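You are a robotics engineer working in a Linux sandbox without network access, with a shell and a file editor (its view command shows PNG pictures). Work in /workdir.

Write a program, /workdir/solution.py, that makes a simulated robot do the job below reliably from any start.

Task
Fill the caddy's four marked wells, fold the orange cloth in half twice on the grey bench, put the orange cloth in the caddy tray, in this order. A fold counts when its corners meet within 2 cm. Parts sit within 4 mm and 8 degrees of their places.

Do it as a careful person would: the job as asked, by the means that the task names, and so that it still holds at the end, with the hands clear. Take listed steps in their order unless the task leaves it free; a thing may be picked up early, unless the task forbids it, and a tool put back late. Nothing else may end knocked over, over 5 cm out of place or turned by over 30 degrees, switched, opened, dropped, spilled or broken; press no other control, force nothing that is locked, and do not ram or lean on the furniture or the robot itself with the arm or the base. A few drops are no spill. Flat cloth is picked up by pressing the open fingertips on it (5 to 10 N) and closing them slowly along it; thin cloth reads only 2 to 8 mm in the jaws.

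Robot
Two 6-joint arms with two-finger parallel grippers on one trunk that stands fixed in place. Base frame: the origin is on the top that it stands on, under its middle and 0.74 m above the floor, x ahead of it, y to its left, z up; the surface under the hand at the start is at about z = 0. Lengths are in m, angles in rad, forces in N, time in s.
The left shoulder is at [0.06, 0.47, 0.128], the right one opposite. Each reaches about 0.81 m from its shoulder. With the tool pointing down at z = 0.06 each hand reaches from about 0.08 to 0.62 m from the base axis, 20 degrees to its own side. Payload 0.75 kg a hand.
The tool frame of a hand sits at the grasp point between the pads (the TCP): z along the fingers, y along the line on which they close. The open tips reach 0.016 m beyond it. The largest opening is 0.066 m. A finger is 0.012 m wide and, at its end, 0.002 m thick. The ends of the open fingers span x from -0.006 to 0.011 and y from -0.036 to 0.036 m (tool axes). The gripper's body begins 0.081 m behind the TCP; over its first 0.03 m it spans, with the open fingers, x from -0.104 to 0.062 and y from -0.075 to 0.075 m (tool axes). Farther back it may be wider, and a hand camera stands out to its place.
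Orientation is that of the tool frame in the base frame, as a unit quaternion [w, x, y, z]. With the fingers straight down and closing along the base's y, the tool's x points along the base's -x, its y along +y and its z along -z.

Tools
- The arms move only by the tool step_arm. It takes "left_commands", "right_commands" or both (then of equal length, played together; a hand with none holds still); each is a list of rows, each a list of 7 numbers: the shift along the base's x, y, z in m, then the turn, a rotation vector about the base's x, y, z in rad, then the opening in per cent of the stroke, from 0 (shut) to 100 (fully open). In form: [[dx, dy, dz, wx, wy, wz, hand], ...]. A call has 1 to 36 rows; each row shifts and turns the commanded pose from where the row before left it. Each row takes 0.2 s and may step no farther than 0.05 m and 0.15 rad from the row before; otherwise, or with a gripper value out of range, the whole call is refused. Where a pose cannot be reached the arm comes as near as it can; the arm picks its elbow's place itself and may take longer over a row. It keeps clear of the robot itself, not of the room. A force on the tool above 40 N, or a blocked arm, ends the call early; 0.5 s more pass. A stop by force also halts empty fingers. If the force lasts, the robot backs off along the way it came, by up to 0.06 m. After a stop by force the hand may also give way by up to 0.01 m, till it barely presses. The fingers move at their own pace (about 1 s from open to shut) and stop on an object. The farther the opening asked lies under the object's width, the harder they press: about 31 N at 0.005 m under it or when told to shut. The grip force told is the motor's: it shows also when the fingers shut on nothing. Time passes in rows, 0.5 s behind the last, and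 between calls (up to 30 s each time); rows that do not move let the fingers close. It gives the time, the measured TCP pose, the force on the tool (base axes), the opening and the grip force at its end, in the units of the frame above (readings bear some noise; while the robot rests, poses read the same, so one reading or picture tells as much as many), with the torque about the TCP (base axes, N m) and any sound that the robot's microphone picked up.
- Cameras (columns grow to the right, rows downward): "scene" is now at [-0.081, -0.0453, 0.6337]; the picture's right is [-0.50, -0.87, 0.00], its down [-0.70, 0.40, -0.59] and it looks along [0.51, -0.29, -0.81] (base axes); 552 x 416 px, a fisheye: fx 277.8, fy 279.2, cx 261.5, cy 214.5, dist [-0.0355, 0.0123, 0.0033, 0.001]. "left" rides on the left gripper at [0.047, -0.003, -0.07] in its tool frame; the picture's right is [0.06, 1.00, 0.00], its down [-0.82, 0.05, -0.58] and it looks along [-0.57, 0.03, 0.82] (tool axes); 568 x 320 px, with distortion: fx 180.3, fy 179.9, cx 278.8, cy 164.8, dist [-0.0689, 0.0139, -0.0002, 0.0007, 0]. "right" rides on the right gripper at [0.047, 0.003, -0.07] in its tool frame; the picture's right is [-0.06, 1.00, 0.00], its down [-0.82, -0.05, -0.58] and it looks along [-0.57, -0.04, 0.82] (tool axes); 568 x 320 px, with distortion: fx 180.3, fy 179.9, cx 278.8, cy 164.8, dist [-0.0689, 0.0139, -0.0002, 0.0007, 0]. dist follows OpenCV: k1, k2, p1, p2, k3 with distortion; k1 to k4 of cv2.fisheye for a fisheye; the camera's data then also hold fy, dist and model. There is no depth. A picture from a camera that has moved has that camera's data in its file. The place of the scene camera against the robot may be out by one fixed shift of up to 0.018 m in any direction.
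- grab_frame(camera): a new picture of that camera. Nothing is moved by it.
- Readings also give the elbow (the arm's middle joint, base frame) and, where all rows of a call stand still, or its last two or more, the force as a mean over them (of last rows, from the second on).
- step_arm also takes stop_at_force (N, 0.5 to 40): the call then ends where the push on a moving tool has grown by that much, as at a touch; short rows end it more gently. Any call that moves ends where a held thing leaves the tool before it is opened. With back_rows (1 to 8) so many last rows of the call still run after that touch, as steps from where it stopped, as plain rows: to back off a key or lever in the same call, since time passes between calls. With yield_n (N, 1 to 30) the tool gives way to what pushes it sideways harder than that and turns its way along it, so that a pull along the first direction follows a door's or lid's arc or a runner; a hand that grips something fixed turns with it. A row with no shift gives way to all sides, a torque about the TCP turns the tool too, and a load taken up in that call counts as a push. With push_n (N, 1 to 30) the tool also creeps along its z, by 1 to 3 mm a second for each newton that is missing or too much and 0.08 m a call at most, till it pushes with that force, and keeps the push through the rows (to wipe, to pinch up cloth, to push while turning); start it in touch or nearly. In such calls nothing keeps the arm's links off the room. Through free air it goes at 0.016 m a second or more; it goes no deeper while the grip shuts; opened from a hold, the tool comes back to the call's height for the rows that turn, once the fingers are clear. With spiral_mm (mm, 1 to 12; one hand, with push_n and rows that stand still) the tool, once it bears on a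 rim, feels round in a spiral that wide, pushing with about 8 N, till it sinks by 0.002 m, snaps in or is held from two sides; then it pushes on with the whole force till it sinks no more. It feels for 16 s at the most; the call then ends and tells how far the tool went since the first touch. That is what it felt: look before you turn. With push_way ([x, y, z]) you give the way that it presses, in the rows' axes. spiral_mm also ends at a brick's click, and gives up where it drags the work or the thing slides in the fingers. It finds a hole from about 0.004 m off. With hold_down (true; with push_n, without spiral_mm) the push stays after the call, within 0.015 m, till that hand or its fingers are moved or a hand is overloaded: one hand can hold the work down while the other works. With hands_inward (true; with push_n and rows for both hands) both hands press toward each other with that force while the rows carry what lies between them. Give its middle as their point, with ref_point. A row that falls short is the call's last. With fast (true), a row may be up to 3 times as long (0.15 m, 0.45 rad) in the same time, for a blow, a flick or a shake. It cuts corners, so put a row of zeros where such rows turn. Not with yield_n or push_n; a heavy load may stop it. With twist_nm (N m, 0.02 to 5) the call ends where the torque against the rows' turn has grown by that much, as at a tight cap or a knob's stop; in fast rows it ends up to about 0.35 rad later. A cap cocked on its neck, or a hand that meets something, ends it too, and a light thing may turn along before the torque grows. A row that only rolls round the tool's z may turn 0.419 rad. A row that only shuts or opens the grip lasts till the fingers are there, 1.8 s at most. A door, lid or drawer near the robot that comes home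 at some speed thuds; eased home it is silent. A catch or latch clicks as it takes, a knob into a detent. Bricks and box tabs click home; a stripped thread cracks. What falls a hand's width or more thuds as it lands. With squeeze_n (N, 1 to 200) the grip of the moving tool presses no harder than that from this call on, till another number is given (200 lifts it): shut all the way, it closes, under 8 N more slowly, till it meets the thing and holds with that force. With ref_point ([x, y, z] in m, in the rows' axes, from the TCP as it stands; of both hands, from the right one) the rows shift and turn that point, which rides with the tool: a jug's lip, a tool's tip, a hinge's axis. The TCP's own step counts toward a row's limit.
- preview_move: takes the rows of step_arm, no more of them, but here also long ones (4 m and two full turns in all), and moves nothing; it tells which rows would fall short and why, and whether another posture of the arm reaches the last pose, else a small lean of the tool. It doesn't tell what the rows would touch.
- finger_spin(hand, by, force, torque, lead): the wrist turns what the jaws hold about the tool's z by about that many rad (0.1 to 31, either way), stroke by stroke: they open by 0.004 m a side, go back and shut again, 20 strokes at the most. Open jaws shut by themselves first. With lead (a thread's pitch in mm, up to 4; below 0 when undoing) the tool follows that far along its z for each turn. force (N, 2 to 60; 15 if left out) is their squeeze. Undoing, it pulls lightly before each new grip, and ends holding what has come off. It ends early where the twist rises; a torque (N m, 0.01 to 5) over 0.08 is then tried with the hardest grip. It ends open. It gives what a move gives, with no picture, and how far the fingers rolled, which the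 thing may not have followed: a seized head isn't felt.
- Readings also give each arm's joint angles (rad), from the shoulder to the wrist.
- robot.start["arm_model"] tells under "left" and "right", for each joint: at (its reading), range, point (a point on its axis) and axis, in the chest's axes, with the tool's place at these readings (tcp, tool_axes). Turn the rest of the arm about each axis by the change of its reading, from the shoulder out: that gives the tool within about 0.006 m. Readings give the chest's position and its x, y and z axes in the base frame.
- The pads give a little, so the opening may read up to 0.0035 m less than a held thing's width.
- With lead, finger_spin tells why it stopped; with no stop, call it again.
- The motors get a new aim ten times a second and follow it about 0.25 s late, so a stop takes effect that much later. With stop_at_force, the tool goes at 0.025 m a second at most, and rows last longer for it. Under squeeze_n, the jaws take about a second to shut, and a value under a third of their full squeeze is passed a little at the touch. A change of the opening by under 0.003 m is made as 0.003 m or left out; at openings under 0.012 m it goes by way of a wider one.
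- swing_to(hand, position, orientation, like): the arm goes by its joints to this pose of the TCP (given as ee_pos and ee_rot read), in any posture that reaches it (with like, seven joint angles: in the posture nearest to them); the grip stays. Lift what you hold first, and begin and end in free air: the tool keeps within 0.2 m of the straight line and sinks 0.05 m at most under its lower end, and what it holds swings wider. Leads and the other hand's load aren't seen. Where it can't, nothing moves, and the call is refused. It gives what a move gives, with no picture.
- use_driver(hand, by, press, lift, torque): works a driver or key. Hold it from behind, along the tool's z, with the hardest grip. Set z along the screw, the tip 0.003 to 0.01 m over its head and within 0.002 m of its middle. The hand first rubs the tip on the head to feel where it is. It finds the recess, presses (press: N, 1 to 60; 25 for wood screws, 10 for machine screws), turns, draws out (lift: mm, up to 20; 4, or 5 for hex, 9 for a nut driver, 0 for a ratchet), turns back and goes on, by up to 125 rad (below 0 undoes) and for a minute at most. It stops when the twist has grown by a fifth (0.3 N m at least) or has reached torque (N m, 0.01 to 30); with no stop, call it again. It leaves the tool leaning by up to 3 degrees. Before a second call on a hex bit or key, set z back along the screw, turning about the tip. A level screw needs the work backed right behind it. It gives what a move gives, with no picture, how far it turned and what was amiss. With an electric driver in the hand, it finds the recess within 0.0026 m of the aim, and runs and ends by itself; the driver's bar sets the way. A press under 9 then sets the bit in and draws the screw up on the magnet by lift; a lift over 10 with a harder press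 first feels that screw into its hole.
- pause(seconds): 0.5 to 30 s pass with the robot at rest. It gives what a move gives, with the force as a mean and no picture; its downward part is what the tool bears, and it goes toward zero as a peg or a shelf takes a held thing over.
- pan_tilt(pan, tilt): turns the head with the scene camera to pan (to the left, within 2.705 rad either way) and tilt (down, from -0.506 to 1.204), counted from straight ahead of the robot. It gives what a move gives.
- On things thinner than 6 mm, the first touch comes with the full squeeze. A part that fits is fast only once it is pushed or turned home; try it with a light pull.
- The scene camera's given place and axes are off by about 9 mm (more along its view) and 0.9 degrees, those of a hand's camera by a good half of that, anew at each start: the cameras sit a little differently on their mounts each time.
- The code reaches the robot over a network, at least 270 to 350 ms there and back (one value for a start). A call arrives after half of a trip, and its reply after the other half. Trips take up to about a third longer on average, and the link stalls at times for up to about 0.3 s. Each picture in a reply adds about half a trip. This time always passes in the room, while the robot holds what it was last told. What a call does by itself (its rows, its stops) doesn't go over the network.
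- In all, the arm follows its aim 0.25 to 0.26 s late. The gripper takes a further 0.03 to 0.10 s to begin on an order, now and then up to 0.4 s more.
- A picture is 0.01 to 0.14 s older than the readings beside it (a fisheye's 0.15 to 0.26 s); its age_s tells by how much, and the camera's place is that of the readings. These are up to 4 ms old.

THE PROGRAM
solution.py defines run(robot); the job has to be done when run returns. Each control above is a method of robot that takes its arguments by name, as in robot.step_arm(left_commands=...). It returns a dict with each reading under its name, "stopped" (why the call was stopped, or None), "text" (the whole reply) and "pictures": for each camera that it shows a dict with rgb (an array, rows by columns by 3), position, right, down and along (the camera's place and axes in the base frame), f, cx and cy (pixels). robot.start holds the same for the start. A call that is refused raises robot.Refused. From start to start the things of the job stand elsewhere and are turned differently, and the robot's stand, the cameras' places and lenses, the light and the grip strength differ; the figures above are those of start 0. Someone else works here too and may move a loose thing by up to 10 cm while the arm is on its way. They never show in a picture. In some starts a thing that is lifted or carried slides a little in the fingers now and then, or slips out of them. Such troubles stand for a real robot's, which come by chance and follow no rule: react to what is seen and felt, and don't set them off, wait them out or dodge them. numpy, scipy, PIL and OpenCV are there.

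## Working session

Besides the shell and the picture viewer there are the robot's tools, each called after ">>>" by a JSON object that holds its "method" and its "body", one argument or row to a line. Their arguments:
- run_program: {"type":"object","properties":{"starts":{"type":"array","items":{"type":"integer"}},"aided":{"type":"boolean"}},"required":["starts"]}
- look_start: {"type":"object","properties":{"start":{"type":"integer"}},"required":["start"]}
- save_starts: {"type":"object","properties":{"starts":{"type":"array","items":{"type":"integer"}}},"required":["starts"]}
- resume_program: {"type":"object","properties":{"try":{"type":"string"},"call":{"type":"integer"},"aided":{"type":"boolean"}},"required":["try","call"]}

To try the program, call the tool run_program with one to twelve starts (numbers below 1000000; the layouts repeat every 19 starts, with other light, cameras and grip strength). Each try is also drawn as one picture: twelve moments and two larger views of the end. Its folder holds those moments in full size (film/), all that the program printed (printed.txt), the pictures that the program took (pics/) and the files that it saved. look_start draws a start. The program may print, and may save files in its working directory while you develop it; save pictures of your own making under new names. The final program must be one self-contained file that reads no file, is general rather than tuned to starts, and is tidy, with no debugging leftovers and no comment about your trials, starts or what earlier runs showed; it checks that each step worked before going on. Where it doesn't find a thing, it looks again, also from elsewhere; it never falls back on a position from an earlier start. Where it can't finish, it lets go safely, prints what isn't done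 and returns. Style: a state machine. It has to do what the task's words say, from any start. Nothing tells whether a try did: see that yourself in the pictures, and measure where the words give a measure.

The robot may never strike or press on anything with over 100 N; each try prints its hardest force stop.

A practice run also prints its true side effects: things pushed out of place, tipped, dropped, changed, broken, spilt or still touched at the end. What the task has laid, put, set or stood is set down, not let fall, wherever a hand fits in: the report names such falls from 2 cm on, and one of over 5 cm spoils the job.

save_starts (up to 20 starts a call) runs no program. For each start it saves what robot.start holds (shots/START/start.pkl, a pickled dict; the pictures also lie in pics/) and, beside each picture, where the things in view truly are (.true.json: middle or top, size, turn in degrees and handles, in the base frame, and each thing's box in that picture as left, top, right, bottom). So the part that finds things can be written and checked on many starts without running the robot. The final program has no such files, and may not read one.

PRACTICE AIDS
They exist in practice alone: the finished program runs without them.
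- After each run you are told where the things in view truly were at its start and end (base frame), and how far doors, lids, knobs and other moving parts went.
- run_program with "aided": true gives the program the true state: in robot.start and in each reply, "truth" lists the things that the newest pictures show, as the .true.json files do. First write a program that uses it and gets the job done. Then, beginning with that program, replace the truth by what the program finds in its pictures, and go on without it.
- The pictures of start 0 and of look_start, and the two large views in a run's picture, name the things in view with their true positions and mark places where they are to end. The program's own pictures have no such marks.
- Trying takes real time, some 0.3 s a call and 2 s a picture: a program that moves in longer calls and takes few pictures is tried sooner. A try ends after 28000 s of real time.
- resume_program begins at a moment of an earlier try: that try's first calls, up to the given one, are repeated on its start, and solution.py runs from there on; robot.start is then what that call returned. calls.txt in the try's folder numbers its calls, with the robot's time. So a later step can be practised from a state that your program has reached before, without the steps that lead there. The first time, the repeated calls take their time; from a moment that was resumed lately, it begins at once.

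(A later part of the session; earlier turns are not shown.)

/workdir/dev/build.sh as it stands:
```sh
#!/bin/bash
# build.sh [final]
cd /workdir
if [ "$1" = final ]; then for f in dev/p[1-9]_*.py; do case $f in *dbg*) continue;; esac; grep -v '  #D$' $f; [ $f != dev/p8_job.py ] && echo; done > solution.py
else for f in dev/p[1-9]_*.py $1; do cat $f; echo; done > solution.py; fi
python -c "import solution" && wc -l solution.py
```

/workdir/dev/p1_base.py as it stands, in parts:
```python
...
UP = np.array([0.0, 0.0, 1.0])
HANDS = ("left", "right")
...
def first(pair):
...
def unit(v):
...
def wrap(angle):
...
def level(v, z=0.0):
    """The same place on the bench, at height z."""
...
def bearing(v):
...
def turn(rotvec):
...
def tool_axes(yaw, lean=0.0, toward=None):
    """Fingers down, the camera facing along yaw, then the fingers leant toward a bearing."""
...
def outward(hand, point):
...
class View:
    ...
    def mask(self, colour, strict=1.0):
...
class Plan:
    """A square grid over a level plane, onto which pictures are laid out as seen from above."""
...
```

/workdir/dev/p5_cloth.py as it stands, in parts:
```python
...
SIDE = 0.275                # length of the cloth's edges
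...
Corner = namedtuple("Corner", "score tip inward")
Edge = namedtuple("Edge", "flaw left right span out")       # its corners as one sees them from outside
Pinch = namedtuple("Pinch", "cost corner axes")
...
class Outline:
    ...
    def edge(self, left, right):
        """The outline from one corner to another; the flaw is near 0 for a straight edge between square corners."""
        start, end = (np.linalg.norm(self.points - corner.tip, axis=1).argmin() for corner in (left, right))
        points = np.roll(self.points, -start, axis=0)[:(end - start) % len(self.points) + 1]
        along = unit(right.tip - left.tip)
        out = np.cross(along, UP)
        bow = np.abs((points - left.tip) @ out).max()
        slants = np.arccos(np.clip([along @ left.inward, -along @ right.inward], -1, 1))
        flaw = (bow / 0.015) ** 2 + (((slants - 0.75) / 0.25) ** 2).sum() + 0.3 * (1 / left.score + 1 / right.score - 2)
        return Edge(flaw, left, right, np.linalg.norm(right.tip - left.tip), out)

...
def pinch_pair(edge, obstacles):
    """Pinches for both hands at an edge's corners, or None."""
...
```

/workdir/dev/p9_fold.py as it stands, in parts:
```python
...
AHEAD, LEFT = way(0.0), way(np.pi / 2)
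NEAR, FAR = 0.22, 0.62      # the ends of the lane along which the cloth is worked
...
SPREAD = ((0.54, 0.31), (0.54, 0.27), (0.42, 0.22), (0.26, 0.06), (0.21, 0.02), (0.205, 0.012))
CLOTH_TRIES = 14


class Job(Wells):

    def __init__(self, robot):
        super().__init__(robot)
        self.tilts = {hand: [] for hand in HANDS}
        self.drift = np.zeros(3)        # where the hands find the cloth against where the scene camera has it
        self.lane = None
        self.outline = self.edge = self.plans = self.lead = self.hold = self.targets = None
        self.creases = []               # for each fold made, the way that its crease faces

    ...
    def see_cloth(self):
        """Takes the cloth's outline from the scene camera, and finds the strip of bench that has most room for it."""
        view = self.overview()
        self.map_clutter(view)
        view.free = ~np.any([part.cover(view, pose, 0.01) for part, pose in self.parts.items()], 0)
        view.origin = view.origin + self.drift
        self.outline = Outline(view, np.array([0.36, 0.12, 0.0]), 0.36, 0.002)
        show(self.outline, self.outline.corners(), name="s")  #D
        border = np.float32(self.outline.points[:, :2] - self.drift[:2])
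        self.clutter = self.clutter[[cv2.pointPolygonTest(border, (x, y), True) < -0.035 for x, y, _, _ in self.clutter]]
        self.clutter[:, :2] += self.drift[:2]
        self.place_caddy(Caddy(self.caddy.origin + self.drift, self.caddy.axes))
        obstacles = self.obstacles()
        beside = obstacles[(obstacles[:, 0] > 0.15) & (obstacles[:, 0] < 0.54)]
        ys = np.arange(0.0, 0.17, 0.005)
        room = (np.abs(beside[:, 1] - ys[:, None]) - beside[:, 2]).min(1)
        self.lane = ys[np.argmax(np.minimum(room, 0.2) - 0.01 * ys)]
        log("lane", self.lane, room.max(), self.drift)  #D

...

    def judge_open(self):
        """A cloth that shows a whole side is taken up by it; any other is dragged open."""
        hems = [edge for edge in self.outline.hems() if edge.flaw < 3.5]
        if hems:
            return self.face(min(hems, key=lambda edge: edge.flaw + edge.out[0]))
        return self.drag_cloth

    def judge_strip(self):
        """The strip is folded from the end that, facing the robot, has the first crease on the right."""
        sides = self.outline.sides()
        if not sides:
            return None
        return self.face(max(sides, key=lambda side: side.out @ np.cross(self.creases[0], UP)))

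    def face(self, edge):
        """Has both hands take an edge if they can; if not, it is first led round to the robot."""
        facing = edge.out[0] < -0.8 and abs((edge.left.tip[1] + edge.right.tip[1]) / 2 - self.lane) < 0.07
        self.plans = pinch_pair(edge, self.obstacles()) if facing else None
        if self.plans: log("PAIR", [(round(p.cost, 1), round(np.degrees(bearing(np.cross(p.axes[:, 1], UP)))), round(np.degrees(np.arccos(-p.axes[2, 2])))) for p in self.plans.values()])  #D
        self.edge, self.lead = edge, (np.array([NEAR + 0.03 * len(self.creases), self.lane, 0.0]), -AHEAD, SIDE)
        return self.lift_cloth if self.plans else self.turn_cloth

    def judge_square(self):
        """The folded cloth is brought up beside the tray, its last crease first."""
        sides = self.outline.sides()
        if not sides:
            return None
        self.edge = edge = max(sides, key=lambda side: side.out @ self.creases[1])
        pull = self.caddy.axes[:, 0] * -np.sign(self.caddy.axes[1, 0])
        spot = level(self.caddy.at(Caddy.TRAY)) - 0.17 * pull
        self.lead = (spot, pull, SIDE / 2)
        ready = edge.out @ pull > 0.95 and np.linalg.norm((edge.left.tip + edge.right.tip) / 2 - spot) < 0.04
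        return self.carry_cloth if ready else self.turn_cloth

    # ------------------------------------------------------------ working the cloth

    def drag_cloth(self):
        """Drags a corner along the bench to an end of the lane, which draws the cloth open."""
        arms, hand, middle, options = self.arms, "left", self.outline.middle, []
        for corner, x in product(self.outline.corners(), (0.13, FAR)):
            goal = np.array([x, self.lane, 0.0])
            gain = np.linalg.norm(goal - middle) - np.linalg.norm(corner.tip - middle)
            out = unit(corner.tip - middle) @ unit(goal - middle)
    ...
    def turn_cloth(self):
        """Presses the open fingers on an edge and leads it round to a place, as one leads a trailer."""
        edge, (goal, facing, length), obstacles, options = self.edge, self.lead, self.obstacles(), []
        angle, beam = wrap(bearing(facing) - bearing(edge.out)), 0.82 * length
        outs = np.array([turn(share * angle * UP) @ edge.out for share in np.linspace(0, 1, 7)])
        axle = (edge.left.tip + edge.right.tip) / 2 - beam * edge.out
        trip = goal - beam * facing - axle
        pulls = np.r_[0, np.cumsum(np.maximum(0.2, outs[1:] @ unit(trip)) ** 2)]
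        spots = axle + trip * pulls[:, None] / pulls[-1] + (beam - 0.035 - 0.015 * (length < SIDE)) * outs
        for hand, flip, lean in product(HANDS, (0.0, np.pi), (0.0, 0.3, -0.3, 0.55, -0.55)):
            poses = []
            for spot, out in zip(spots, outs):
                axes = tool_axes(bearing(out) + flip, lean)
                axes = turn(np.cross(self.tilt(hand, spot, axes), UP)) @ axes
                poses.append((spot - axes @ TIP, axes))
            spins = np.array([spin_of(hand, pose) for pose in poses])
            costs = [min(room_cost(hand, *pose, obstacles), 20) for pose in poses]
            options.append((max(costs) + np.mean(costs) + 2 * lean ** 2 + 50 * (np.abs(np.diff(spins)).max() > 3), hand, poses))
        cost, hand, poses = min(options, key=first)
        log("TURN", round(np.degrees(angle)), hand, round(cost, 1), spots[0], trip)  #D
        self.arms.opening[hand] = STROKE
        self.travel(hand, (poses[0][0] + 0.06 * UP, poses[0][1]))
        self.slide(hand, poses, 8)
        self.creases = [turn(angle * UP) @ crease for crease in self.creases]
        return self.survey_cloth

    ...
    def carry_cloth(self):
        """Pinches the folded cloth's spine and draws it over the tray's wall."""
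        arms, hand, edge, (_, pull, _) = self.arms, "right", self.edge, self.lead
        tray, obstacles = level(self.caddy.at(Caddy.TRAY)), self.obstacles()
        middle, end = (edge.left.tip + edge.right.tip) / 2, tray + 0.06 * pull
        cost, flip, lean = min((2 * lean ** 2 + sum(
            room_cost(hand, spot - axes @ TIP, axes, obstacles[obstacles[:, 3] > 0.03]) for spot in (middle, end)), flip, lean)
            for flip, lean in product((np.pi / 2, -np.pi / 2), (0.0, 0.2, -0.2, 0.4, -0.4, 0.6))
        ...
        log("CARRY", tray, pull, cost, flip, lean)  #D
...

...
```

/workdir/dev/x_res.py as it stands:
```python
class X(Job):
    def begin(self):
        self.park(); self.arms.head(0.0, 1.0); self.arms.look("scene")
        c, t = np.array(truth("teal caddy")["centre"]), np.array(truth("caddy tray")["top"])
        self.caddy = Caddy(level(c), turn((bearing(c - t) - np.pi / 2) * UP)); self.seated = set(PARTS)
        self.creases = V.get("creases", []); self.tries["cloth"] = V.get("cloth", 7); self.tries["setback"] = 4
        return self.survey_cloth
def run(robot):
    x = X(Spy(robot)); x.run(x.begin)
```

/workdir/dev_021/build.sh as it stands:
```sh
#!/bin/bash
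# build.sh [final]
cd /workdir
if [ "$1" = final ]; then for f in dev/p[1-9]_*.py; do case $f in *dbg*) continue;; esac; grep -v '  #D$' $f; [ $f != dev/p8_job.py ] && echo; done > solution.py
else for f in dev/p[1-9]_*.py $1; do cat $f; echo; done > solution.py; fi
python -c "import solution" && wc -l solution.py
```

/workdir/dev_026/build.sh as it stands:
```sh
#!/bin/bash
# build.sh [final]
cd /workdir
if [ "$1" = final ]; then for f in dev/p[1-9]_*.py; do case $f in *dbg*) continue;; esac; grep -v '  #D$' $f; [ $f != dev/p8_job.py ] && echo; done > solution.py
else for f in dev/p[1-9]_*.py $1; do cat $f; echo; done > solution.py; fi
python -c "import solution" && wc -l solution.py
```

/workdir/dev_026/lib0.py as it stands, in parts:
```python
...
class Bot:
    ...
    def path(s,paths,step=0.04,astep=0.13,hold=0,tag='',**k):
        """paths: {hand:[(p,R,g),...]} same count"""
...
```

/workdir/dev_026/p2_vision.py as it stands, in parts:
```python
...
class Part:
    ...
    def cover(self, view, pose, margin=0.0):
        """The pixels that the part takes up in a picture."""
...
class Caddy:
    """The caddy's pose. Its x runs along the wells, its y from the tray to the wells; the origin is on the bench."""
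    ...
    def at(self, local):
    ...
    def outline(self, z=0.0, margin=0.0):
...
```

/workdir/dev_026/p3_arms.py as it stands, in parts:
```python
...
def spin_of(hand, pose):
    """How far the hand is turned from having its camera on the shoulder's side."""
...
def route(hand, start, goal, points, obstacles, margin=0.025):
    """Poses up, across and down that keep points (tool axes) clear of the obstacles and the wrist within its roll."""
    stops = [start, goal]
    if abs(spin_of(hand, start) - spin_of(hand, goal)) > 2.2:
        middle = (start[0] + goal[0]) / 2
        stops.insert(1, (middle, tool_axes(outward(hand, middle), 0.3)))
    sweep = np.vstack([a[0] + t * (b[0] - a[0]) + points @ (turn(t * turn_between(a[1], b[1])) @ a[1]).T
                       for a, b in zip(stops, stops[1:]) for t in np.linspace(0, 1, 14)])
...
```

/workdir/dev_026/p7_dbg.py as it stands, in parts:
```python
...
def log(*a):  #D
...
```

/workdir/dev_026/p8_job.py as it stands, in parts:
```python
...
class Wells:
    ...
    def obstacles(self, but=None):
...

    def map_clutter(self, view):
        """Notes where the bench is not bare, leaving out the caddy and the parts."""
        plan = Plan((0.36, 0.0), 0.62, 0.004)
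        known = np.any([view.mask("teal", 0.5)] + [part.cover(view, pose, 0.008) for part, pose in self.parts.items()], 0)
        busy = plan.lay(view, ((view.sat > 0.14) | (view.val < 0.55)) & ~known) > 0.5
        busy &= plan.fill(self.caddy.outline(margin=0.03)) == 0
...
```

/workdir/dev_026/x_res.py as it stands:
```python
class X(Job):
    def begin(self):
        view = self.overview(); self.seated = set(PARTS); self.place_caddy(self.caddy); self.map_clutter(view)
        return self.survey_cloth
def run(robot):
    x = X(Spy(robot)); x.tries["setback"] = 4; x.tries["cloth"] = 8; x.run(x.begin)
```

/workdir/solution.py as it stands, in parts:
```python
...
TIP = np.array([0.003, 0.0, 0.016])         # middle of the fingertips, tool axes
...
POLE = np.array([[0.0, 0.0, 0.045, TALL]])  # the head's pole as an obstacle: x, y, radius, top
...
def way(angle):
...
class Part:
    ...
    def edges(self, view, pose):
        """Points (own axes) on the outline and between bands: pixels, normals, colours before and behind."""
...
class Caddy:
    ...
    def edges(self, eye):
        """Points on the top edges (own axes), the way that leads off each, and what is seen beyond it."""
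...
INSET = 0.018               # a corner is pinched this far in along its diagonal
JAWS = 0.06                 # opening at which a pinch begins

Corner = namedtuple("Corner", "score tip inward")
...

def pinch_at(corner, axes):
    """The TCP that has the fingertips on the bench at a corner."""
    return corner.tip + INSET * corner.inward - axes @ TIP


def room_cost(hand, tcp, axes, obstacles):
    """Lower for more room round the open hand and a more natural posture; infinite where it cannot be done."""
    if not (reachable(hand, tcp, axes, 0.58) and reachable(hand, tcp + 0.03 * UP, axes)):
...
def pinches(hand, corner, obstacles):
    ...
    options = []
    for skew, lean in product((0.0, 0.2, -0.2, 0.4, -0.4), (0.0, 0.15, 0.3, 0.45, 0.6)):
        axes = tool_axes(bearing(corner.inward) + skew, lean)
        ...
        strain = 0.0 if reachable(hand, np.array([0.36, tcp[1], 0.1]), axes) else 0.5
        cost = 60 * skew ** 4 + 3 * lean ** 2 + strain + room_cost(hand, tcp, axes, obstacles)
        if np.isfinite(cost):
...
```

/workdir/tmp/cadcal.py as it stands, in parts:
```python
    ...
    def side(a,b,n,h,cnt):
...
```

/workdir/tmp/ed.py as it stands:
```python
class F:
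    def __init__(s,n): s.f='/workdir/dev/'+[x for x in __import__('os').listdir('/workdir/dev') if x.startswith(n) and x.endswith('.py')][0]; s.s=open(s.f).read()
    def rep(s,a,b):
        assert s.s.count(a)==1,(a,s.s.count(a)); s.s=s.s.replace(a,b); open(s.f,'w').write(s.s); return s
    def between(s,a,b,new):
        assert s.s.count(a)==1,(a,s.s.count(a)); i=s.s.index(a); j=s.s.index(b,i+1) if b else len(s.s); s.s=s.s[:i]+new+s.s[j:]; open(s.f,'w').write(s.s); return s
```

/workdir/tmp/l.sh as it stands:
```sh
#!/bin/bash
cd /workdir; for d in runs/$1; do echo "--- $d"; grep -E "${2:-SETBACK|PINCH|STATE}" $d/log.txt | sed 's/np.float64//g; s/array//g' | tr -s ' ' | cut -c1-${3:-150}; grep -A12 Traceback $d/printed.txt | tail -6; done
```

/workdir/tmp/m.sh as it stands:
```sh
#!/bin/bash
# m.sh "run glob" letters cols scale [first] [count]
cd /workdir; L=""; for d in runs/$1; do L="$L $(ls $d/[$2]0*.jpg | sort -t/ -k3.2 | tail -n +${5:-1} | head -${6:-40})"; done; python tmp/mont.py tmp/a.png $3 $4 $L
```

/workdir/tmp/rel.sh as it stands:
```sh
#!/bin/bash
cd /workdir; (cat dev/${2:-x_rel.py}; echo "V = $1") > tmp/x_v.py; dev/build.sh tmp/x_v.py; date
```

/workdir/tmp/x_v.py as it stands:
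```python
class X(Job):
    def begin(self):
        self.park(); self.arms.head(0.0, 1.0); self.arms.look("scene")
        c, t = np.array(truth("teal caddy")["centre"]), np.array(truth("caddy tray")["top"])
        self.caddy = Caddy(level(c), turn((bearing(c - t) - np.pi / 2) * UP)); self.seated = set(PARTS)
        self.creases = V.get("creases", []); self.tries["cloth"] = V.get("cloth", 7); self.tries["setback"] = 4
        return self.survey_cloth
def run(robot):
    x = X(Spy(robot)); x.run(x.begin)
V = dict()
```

View /workdir/tmp/a.png

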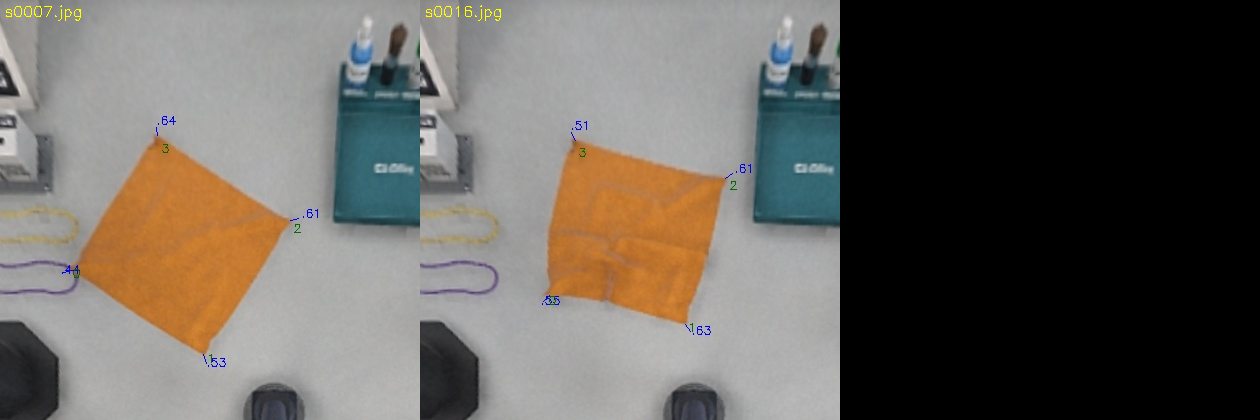

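```bash
cd /workdir; python - <<'E'
exec(open('/workdir/tmp/ed.py').read())
f=F('p3')
f.rep('''    stops = [start, goal]
    if abs(spin_of(hand, start) - spin_of(hand, goal)) > 2.2:
        middle = (start[0] + goal[0]) / 2
        stops.insert(1, (middle, tool_axes(outward(hand, middle), 0.3)))
''','''    stops, spins = [start, goal], (spin_of(hand, start), spin_of(hand, goal))
    if abs(spins[0] - spins[1]) > 1.5:
        middle = (start[0] + goal[0]) / 2
        stops.insert(1, (middle, tool_axes(outward(hand, middle) + np.mean(spins), 0.2, outward(hand, middle))))
''')
f=F('p8')
f.rep('''    def map_clutter(self, view):
        """Notes where the bench is not bare, leaving out the caddy and the parts."""
        plan = Plan((0.36, 0.0), 0.62, 0.004)
        known = np.any([view.mask("teal", 0.5)] + [part.cover(view, pose, 0.008) for part, pose in self.parts.items()], 0)
''','''    def map_clutter(self, view, but_cloth=False):
        """Notes where the bench is not bare, leaving out the caddy and the parts."""
        plan = Plan((0.36, 0.0), 0.62, 0.004)
        known = np.any([view.mask("teal", 0.5)] + [part.cover(view, pose, 0.008) for part, pose in self.parts.items()], 0)
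        if but_cloth:
            cloth = cv2.morphologyEx(np.uint8(view.mask("orange")), cv2.MORPH_OPEN, np.ones((4, 4), np.uint8))
            known |= cv2.dilate(cloth, np.ones((9, 9), np.uint8)) > 0
''')
f=F('p9')
f.rep('''        self.map_clutter(view)
        view.free''','''        self.map_clutter(view, but_cloth=True)
        view.free''')
f.rep('''        border = np.float32(self.outline.points[:, :2] - self.drift[:2])
        self.clutter = self.clutter[[cv2.pointPolygonTest(border, (x, y), True) < -0.035 for x, y, _, _ in self.clutter]]
''','')
f.between('    def judge_open','    # ------------------------------------------------------------ working the cloth','''    def judge_open(self):
        """A cloth that shows a whole side is taken up by it; any other is dragged open."""
        hems = sorted((edge for edge in self.outline.hems() if edge.flaw < 3.5), key=first)
        if any(map(self.can_lift, hems)):
            return self.lift_cloth
        if not hems:
            return self.drag_cloth
        edge = min(hems, key=lambda edge: edge.flaw + edge.out[0] - 8 * edge.middle[0])
        tail = edge.middle - 0.225 * edge.out
        goal = np.array([np.clip(tail[0] - 0.28, 0.15, NEAR), self.lane, 0.0])
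        self.lead = Lead(edge, goal, -AHEAD, 0.225, 0.035, 0.0)
        return self.turn_cloth

    def judge_strip(self):
        """The strip is folded from the end that, facing the robot, has the first crease on the right."""
        sides = self.outline.sides()
        if not sides:
            return None
        edge = max(sides, key=lambda side: side.out @ np.cross(self.creases[0], UP))
        if self.can_lift(edge):
            return self.lift_cloth
        self.lead = Lead(edge, np.array([NEAR + 0.03, self.lane, 0.0]), -AHEAD, SIDE / 2, SIDE / 2, np.pi / 2)
        return self.turn_cloth

    def can_lift(self, edge):
        """Whether both hands can take an edge where it lies; if so, notes how."""
        self.plans = pinch_pair(edge, self.obstacles()) if edge.out[0] < -0.45 else None
        if self.plans: log("PAIR", [(round(p.cost, 1), round(np.degrees(bearing(np.cross(p.axes[:, 1], UP)))), round(np.degrees(np.arccos(-p.axes[2, 2])))) for p in self.plans.values()])  #D
        return self.plans is not None

    def judge_square(self):
        """The folded cloth is brought up beside the tray, its last crease first."""
        sides = self.outline.sides()
        if not sides:
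            return None
        edge = max(sides, key=lambda side: side.out @ self.creases[1])
        pull = self.caddy.axes[:, 0] * -np.sign(self.caddy.axes[1, 0])
        self.lead = Lead(edge, level(self.caddy.at(Caddy.TRAY)) - 0.17 * pull, pull, SIDE / 4, SIDE / 4, np.pi / 2)
        ready = edge.out @ pull > 0.95 and np.linalg.norm(edge.middle - self.lead.goal) < 0.04
        return self.carry_cloth if ready else self.turn_cloth

''')
f.between('        edge, (goal, facing, length), obstacles','            poses = []','''        (edge, goal, facing, tail, inset, jaws), obstacles, options = self.lead, self.obstacles(), []
        angle = wrap(bearing(facing) - bearing(edge.out))
        outs = np.array([turn(share * angle * UP) @ edge.out for share in np.linspace(0, 1, 7)])
        axle = edge.middle - tail * edge.out
        trip = goal - tail * facing - axle
        pulls = np.r_[0, np.cumsum(np.maximum(0.2, outs[1:] @ unit(trip)) ** 2)]
        spots = axle + trip * pulls[:, None] / pulls[-1] + (tail - inset) * outs
        for hand, flip, lean in product(HANDS, (jaws, jaws + np.pi), (0.0, 0.3, -0.3, 0.55, -0.55)):
''')
f.rep('''arms, hand, edge, (_, pull, _) = self.arms, "right", self.edge, self.lead''','''arms, hand, edge, pull = self.arms, "right", self.lead.edge, self.lead.facing''')
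f.rep('''middle, end = (edge.left.tip + edge.right.tip) / 2, tray''','''middle, end = edge.middle, tray''')
f.rep("self.outline = self.edge = self.plans","self.outline = self.plans")
f.rep('''CLOTH_TRIES = 14
''','''CLOTH_TRIES = 14

# To bring an edge's middle to a goal, facing a way: the cloth swings about a point tail behind the edge and is
# pressed inset behind it, with the jaws at that angle to it.
Lead = namedtuple("Lead", "edge goal facing tail inset jaws")
''')
f=F('p5')
f.rep('"flaw left right span out") ','"flaw left right middle span out")')
f.rep("return Edge(flaw, left, right, np.linalg","return Edge(flaw, left, right, (left.tip + right.tip) / 2, np.linalg")
E
tmp/rel.sh "dict()" x_res.py
```

```text
1796 solution.py
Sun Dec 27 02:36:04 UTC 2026
```

>>> {"method": "resume_program", "body": {
  "try": "021_start5",
  "call": 276,
  "aided": true
}}

```text
start 5: the program ran to its end; ended at 775 s after 78 calls; force stops 0; side effects: none; picture: runs/028_start5/film.png
truly, at the start (base frame, m): teal caddy middle [0.449, -0.206, 0.014], turned -92.0 degrees; small spray bottle middle [0.387, -0.007, 0.05], turned 25.0 degrees; lens brush middle [0.494, -0.052, 0.048], turned 148.0 degrees; swab tube middle [0.448, 0.084, 0.04], turned 126.0 degrees; air duster can middle [0.182, -0.18, 0.05], turned -43.0 degrees; orange cloth middle [0.29, 0.153, 0.018], its own corners [[0.251, 0.25, 0.025], [0.272, 0.165, 0.001], [0.245, 0.1, 0.018], [0.325, 0.253, 0.001]], 28% lying open; grey bench top [0.341, -0.025, 0.0], turned -90.0 degrees; caddy tray top [0.422, -0.205, 0.004], turned -92.0 degrees; white panel meter middle [0.326, -0.36, 0.021], turned -90.0 degrees; black panel meter middle [0.246, -0.36, 0.021], turned -90.0 degrees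; grey panel meter middle [0.406, -0.36, 0.021], turned -90.0 degrees; black pointer knob middle [0.298, -0.438, 0.01], turned -90.0 degrees; red mushroom head middle [0.364, -0.438, 0.013], turned -90.0 degrees; blue pointer knob middle [0.237, -0.438, 0.01], turned -90.0 degrees; yellow patch lead middle [0.325, 0.434, 0.003]; purple patch lead middle [0.237, 0.434, 0.003]
truly, at the end (base frame, m): teal caddy middle [0.448, -0.206, 0.014], turned -93.0 degrees; small spray bottle middle [0.55, -0.136, 0.054], turned -8.0 degrees; lens brush middle [0.547, -0.185, 0.052], turned 167.0 degrees; swab tube middle [0.546, -0.233, 0.044], turned 102.0 degrees; air duster can middle [0.543, -0.283, 0.054], turned -56.0 degrees; orange cloth middle [0.217, 0.069, 0.007], its own corners [[0.258, 0.229, 0.006], [0.104, 0.109, 0.004], [0.092, -0.038, 0.01], [0.346, -0.006, 0.021]], 61% lying open; grey bench top [0.341, -0.025, 0.0], turned -90.0 degrees; caddy tray top [0.42, -0.205, 0.004], turned -93.0 degrees; blue pointer knob middle [0.237, -0.438, 0.01], turned -90.0 degrees; purple network plug middle [0.217, 0.57, 0.007], turned 0.0 degrees; purple patch lead middle [0.237, 0.434, 0.003]; black pointer knob middle [0.298, -0.438, 0.01], turned -90.0 degrees; purple network plug middle [0.259, 0.57, 0.007], turned 0.0 degrees; black panel meter middle [0.246, -0.36, 0.021], turned -90.0 degrees; yellow network plug middle [0.305, 0.57, 0.007], turned 0.0 degrees; red mushroom head middle [0.364, -0.438, 0.013], turned -90.0 degrees
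```

```bash
cd /workdir; tmp/l.sh '028*' "SETBACK|PINCH| T |LOWER|TURN|CARRY|PAIR|AREA|corner|STOP|DRAG" 170
```

```text
--- runs/028_start5
#7 AREA 0.99 0 [((0.6), 271), ((0.6), 275), ((0.6), 267), ((0.6), 273)] [((0.6), -123), ((0.6), 58)]
#7 T survey 0.97 0.021 [250 349 10] [105 118 4] [329 -31 8] [465 196 21] meet []
#7 PAIR [((0.7), 3, 0), ((0.2), 103, 9)]
#12 corner left 0.8 0.72 [0.1051 0.1171 0. ] off [ -7. -14. 0.] vis -1.6 used -1.5 true (1, ([0, 1, 4]))
#13 corner right 0.89 0.81 [ 0.3285 -0.0321 0. ] off [-11. -14. 0.] vis 3.7 used 3.6 true (2, ([1, 1, 8]))
#13 T before 0.97 0.021 [250 349 10] [105 118 4] [329 -31 8] [465 196 21] meet []
#19 PINCH left 0.0 24.3 (1, ([ 0, -27, -23]))
#19 PINCH right 0.002 33.0 (2, ([ 1, -14, 2]))
#19 SETBACK the cloth is not in the fingers
#24 AREA 0.91 0 [((3.7), 247), ((0.6), 279), ((0.3), 273), ((1.9), 255)] [((0.3), 152), ((0.7), 54)]
#24 T survey 0.9 0.021 [252 345 7] [120 102 4] [331 -33 4] [461 180 21] meet []
#24 TURN 28 left 0.7 [0.2181 0.2114 0. ] [-0.0105 -0.0165 0. ]
#33 AREA 0.94 0 [((1.9), 264), ((1.4), 278), ((0.5), 245), ((0.8), 277)] [((0.8), -101), ((1.4), 83)]
#33 T survey 0.93 0.021 [155 253 10] [121 6 4] [383 -52 10] [415 211 21] meet []
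#33 TURN -79 left 1.6 [0.2657 0.0172 0. ] [ 0.0726 -0.0986 0. ]
#42 AREA 0.89 0 [((0.8), 272), ((0.8), 274), ((3.8), 257), ((8.7), 220)] [((0.8), -44), ((0.8), 49)]
#42 T survey 0.88 0.021 [228 344 11] [ 90 124 4] [237 -33 8] [418 161 21] meet []
#42 TURN -136 left 1.6 [0.3141 0.0912 0. ] [ 0.1971 -0.1237 0. ]
#51 AREA 0.84 0 [((1.4), 270), ((12.2), 228), ((11.6), 233), ((2.1), 270)] [((1.5), 40), ((2.2), -64)]
#51 T survey 0.83 0.025 [465 87 5] [290 297 4] [ 92 164 1] [225 -28 20] meet []
#51 TURN 140 left 1.2 [0.3509 0.1751 0. ] [0.1699 0.0517 0. ]
#60 AREA 0.69 0 [((9.1), 261), ((5.2), 205), ((2.1), 179), ((1.4), 268)] [((1.6), -57), ((10.1), 44)]
#60 T survey 0.69 0.036 [213 244 10] [98 73 5] [162 -90 11] [382 56 20] meet []
#60 TURN -123 left 1.6 [0.2634 0.0125 0. ] [ 0.2161 -0.0661 0. ]
#69 AREA 0.72 0 [((6.3), 266), ((1.3), 264), ((11.0), 153), ((5.7), 232)] [((1.9), 60), ((6.7), -51)]
#69 T survey 0.72 0.036 [431 142 9] [202 279 4] [ 90 165 1] [230 -20 21] meet []
#69 TURN 120 left 0.7 [0.3003 0.1859 0. ] [0.1709 0.083 0. ]
#78 AREA 0.61 0 [((12.1), 260), ((10.5), 193), ((1.0), 148), ((1.0), 256)] [((2.5), -84), ((13.0), 23)]
#78 T survey 0.61 0.036 [258 229 6] [104 109 4] [ 92 -38 10] [346 -6 21] meet []
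```

```bash
cd /workdir; sed -n '/#13 T before/,/#19 SETBACK/p' runs/028_start5/log.txt | cut -c1-200; tmp/m.sh '028*' sh 4 1.0
```

```text
#13 T before 0.97 0.021 [250 349  10] [105 118   4] [329 -31   8] [465 196  21] meet []
#14    move left [0.1249 0.1247 0.023 ] lag [-0.2  0.5  1. ] [ 0.4 -0.1  0.2] F [1.2, -0.7, 4.2] 0.0597 0.1
#14    move right [ 0.3291 -0.0133  0.0232] lag [-3.1 -0.4 -0.9] [-0.4  0.  -0.3] F [-7.2, -12.7, 4.5] 0.0594 0.1
#14    settle [array([ 0.2, -0.5, -1. ]), array([3.1, 0.4, 0.9])]
#15    move left [0.1251 0.1242 0.022 ] lag [-0.3  1.   0.6] [0.4 0.  0.3] F [0.7, -0.1, 4.3] 0.0597 0.1
#15    move right [ 0.3322 -0.013   0.0242] lag [-5.   0.1 -1.6] [-0.4  0.1 -0.5] F [-9.2, -11.5, 2.7] 0.0594 0.1
#15    settle [array([ 0.1, -0.5,  0.4]), array([ 1.9, -0.4,  0.6])]
#16    grip left 0.0606 3.2 [0.1248 0.1243 0.0171] [0.6, 2.1, 21.2]
#16    grip right 0.0586 0.0 [ 0.3277 -0.0124  0.0225] [-4.7, -7.8, 15.3]
#17    grip left 0.06 0.1 [0.1247 0.1247 0.0171] [0.0, -1.7, 10.5]
#17    grip right 0.0589 0.1 [ 0.3278 -0.0125  0.0225] [-7.7, -10.0, 6.8]
#17 touch left [ 0.2  0.  -1.1]
#17 touch right [-1.9  1.6 -6. ]
#18    grip left 0.0 24.0 [0.1237 0.1282 0.0162] [-1.3, 9.7, 16.5]
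#18    grip right 0.002 33.3 [ 0.3372 -0.0124  0.0219] [2.6, 2.0, 9.9]
#19    move left [0.1237 0.1282 0.0482] lag [-0.2  1.6 -5. ] [1.7 0.6 0.3] F [-1.1, -1.2, -5.2] 0.0 24.3
#19    move right [ 0.3372 -0.0124  0.0539] lag [ -9.2  -3.7 -18.5] [-1.6  1.  -0.5] F [2.0, 1.8, -5.8] 0.002 33.0
#19 PINCH left 0.0 24.3 (1, array([  0, -27, -23]))
#19 PINCH right 0.002 33.0 (2, array([  1, -14,   2]))
#19 SETBACK the cloth is not in the fingers
```

View /workdir/tmp/a.png

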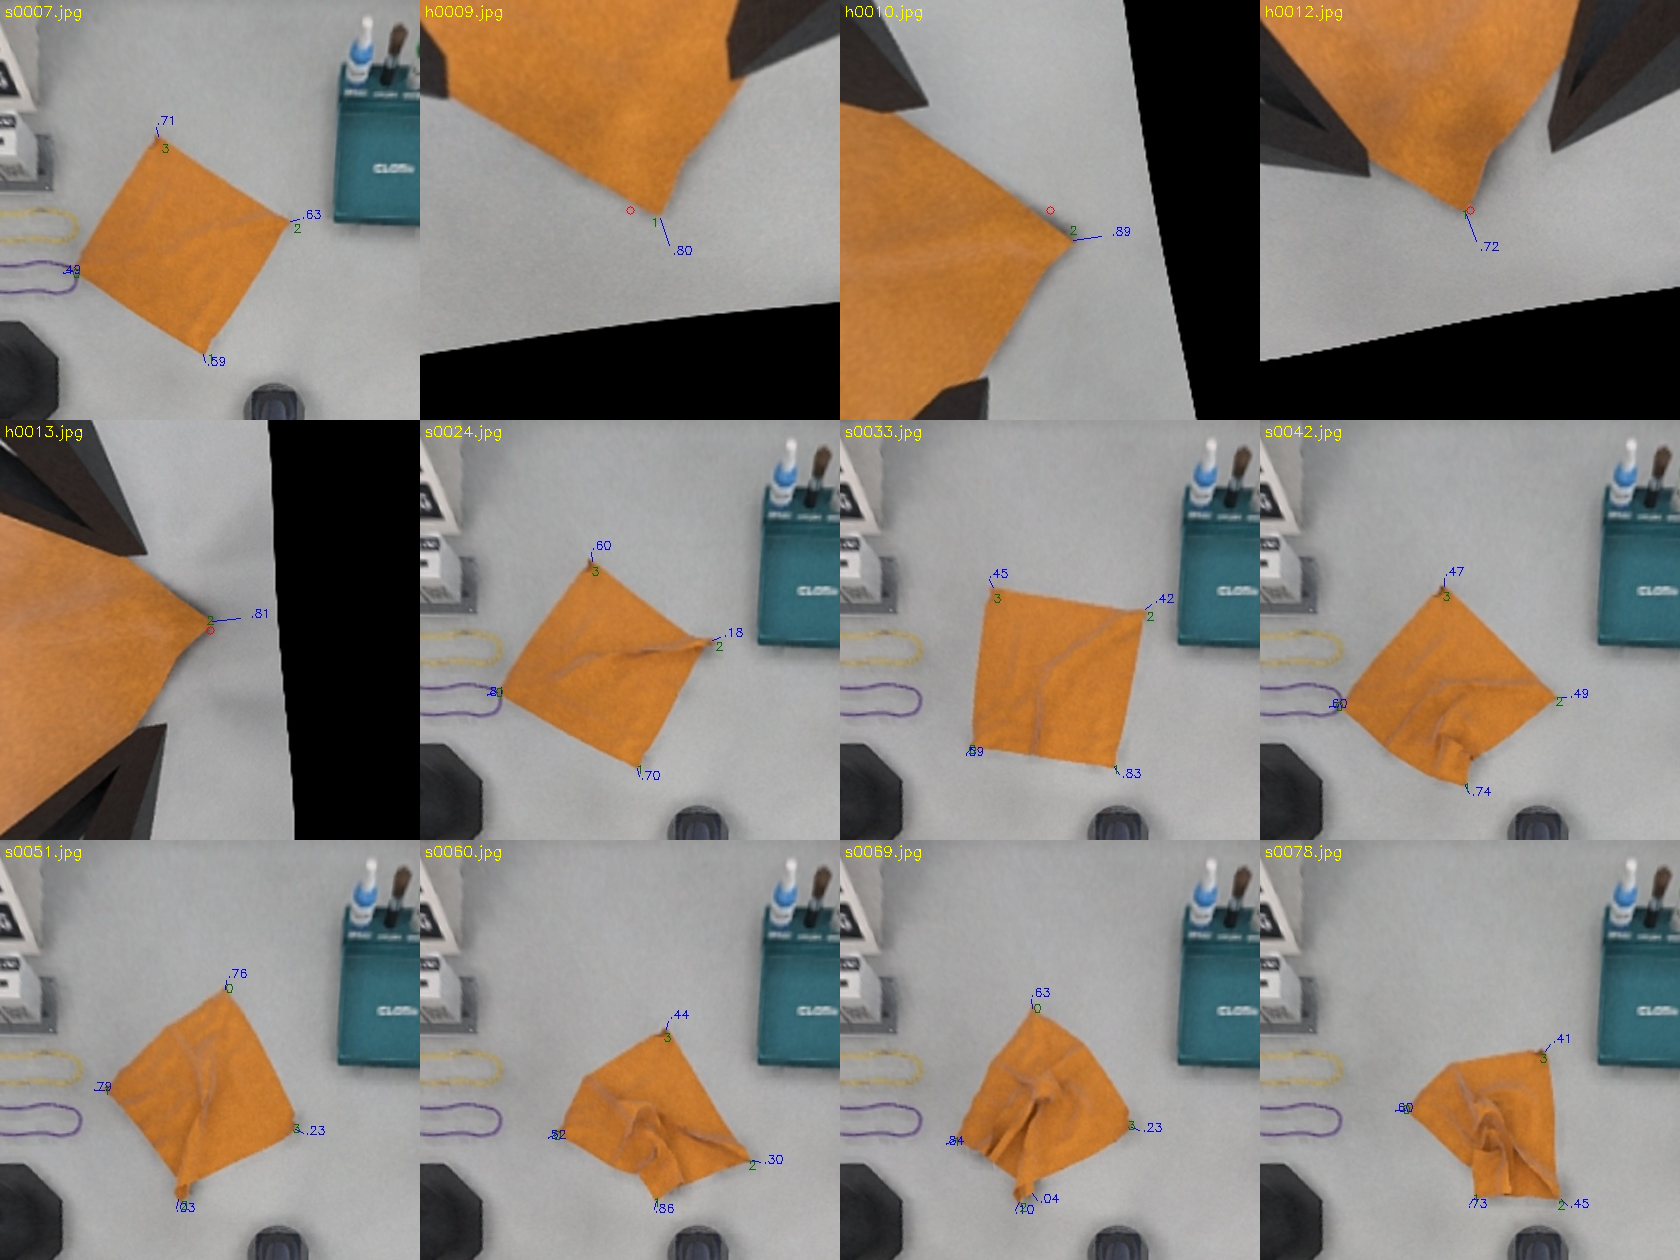

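```bash
cd /workdir; for d in runs/021_start*; do echo "$(basename $d|cut -c10-): $(grep -hE "TURN|DRAG|AREA|PINCH (left|right)" $d/log.txt | sed 's/np.float64//g; s/array//g' | awk '{ if ($2=="TURN") printf "T%s ", $3; else if ($2=="DRAG") printf "D "; else if ($2=="AREA") printf "(%s) ", $3; else printf "P%s ", $4*1000 }')"; done; sed -n 13,87p dev/x_fold.py | cut -c1-200
```

```text
0: (0.27) D (0.29) D (0.75) T-124.12039254233571 (0.69) T-120.8219355852931 (0.64) D (0.91) P1.5 P1.9 (0.91) P1.2 P1.9 P0 P0 
1: (0.3) D (0.4) D (0.55) T-172.0469180285616 (0.55) D (0.65) P2 P3.4 (0.98) P2.7 P0 (0.95) T97.36620389322599 
10: (0.38) D (0.4) D (0.96) T134.40934278535332 
11: (0.29) D (0.26) D (0.64) T-131.90991116722915 (0.69) P1.6 P1.9 (0.89) T86.65967792030115 
12: (0.29) D (0.27) D (0.6) T-131.61627116966898 (0.62) P1.7 P2.4 (0.3) D (0.3) D (0.62) D (0.64) 
16: (0.29) D (0.31) D (0.56) T-132.79174523054073 (0.58) P1.9 P0 (0.58) P1.9 P3.4 (0.91) D (0.96) D (0.48) 
18: (0.31) D (0.33) D (0.33) D (0.47) D (0.8) P1.8 P1.5 P0 P0 
2: (0.32) D (0.29) D (0.61) T-123.2194762230846 (0.61) P2.6 P3.2 (1.06) P2.2 P2.8 (1.05) T99.2050625791943 (0.88) T119.15889189711024 
4: (0.31) D (0.37) D (0.63) D (0.66) D (0.68) D (0.66) D (0.68) D (0.69) 
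5: (0.29) D (0.71) D (0.92) P2.6 P8.4 (0.86) P1.4 P2 (0.92) P2 P0.6 (0.95) D (0.99) T56.36900026702524 
6: (0.27) D (0.25) D (0.47) T-113.7262633360726 (0.47) P1.4 P3.1 (0.72) T-102.12532297409277 (0.55) D (0.71) D (0.75) 
9: (0.26) D (0.25) D (0.7) T-136.46880071438582 (0.62) D (0.8) P2.5 P2.2 (1.01) P1.3 P2.5 (0.99) P2.5 P2.7 (0.89) 
    def survey_cloth(self):
        self.outline = self.see_cloth()
        if not self.tries["cloth"]:
            gaps = np.linalg.norm(self.clutter[:, None, :2] - self.outline.points[:, :2], axis=2).min(1)
            self.clutter = self.clutter[(gaps > 0.035) & (np.linalg.norm(self.clutter[:, :2] - self.outline.middle[:2], axis=1) > 0.08)]
            self.lane = self.find_lane()
        self.tries["cloth"] += 1
        log("AREA", round(self.outline.area / SIDE ** 2, 2)); T("survey")
        if self.tries["cloth"] > 7: return None
        c, mid, edges = own(), level(truth()["centre"]), []
        self.scene_error = mid - self.outline.middle
        for i in range(4):
            a, b = c[i], c[(i + 1) % 4]
            if np.linalg.norm(a - b) > 0.252 and max(a[2], b[2]) < 0.009:
                a, b = level(a), level(b); n = np.cross(unit(b - a), UP)
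                if n @ (a - mid) < 0: a, b, n = b, a, -n
                beyond = ((self.outline.points + self.scene_error - a) @ n).max()
                if beyond < 0.03: edges.append((abs(wrap(bearing(n) - np.pi)), a, b, n))
        if not edges: return self.drag_corner
        off, a, b, n = min(edges, key=first); self.edge = (a, b, n)
        log("EDGE", a, b, np.degrees(bearing(n)))
        e = unit(b - a)
        options = [pinches(hand, Corner(1, p, unit(s * e - n)), self.obstacles()) for hand, p, s in (("left", a, 1), ("right", b, -1))]
        if off < 0.9 and all(options) and options[0][0].cost + options[1][0].cost < 3:
            self.plans = {"left": options[0][0], "right": options[1][0]}
            return self.spread_cloth
        return self.turn_cloth

    def slide(self, hand, poses, force):
        arms = self.arms
        arms.move({hand: [(poses[0][0] + 0.009 * UP, poses[0][1])]}, 0.02, 1.0)
        arms.touch([hand], force)
        z = arms.aim[hand][0][2]
        arms.move({hand: [(level(p, z), a) for p, a in poses[1:]]}, 0.015, 0.0, push_n=force, push_way=[0, 0, -1])
        arms.aim[hand] = arms.pose[hand]
        arms.shift({hand: 0.08 * UP}, 0.03)

    def drag_corner(self):
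        arms, hand, middle, options = self.arms, "left", self.outline.middle, []
        for corner, x in product(self.outline.corners(), (0.13, 0.62)):
            goal = np.array([x, self.lane, 0.0])
            gain = np.linalg.norm(goal - middle) - np.linalg.norm(corner.tip - middle)
            out = unit(corner.tip - middle) @ unit(goal - middle)
            options.append((-5 * corner.score - 50 * gain + (1 - out) ** 2 * 2, corner, goal))
        _, corner, goal = min(options, key=first)
        corner = corner._replace(tip=corner.tip + self.scene_error)
        log("DRAG", corner, goal)
        axes = tool_axes(outward(hand, corner.tip), 0.0)
        plans = {hand: Pinch(0, corner, axes)}
        try: self.sight(plans)
        except Setback as s: log("nosight")
        spot = pinch_at(*plans[hand][1:]); axes = plans[hand].axes
        arms.opening[hand] = 0.004
        arms.move({hand: [(spot + 0.05 * UP, axes)]}, 0.02, 1.0, rest=4)
        self.slide(hand, [(spot, axes), (goal, axes)], 5)
        return self.survey_cloth

    def turn_cloth(self):
        arms, hand = self.arms, "left"; a, b, n = self.edge
        press = (a + b) / 2 - 0.035 * n
        pole, goal = press - 0.19 * n, np.array([0.17 + 0.035 + 0.19, self.lane, 0.0])
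        start = bearing(-n); best = None
        for flip in (0, np.pi):
            spins = [wrap(start * (1 - t) + flip - outward(hand, press)) for t in np.linspace(0, 1, 9)]
            if best is None or np.abs(spins).max() < best[0]: best = (np.abs(spins).max(), flip)
        poses = []
        for t in np.linspace(0, 1, 7):
            yaw = start * (1 - t); axes = tool_axes(yaw + best[1]); p = pole + t * (goal - pole) - 0.19 * way(yaw)
            axes = turn(np.cross(self.tilt(hand, axes[:, 1] @ turn(outward(hand, p) * UP)) * axes[:, 1], UP)) @ axes
            poses.append((p - axes @ TIP, axes))
        log("TURN", np.degrees(start), best)
        arms.opening[hand] = STROKE
        self.travel(hand, (poses[0][0] + 0.06 * UP, poses[0][1]))
        self.slide(hand, poses, 8)
        return self.survey_cloth
```

```bash
cd /workdir; python - <<'E'
exec(open('/workdir/tmp/ed.py').read())
f=F('p5')
f.between('def pinch_at','def room_cost','''def pinch_at(corner, axes):
    """The TCP that has the fingertips on the bench at a corner, equally far from its two edges."""
    jaws = unit(level(axes[:, 1]))
    return corner.tip + INSET * (corner.inward + (jaws @ corner.inward) * jaws) - axes @ TIP


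''')
f.rep("product((0.0, 0.2, -0.2, 0.4, -0.4), (0.0, 0.15, 0.3, 0.45, 0.6))","product((0.0, 0.2, -0.2), (0.0, 0.15, -0.15, 0.3, -0.3, 0.45, 0.6))")
f.rep("cost = 60 * skew ** 4 + 3","cost = 10 * skew ** 2 + 3")
f.rep("JAWS = 0.06 ","JAWS = 0.063")
E
dev/build.sh; python - <<'E'
import sys; sys.path.insert(0,'/workdir')
from solution import *
for x,y in ((0.14,0.0),(0.14,0.06),(0.14,0.12),(0.18,0.0),(0.18,0.06),(0.18,0.12),(0.22,0.06),(0.22,0.12)):
    out=[]
    for a in (-85,-75,-65,-55,-45,45,55,65,75,85):
        o=way(np.pi+np.radians(a)); along=np.cross(UP,o)   # left->right
        n=np.array([x,y,0]); l,r=(n,n+SIDE*along) if along[0]>0 else (n-SIDE*along,n)
        e=Edge(0,Corner(1,l,unit(along-o)),Corner(1,r,unit(-along-o)),(l+r)/2,SIDE,o)
        p=pinch_pair(e,POLE)
        out.append(f"{a}:"+("%.1f"%sum(q.cost for q in p.values()) if p else "--"))
    print(x,y,*out)
E
```

```text
1786 solution.py
0.14 0.0 -85:1.9 -75:1.5 -65:1.2 -55:1.0 -45:0.7 45:0.7 55:1.0 65:1.2 75:1.5 85:1.9
0.14 0.06 -85:2.4 -75:2.1 -65:1.8 -55:1.5 -45:1.3 45:0.7 55:0.9 65:1.1 75:1.5 85:3.1
0.14 0.12 -85:2.5 -75:2.4 -65:2.8 -55:-- -45:-- 45:0.6 55:0.8 65:1.1 75:2.2 85:--
0.18 0.0 -85:2.6 -75:1.4 -65:1.2 -55:0.9 -45:0.7 45:0.7 55:0.9 65:1.2 75:1.4 85:2.6
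0.18 0.06 -85:2.3 -75:2.0 -65:1.8 -55:1.5 -45:1.3 45:0.6 55:0.8 65:1.1 75:1.9 85:--
0.18 0.12 -85:2.7 -75:3.0 -65:-- -55:-- -45:-- 45:0.5 55:0.8 65:1.6 75:-- 85:--
0.22 0.06 -85:2.6 -75:2.0 -65:1.7 -55:1.5 -45:1.3 45:0.6 55:0.8 65:1.3 75:2.7 85:--
0.22 0.12 -85:3.3 -75:-- -65:-- -55:-- -45:2.2 45:0.5 55:0.8 65:1.8 75:-- 85:--
```

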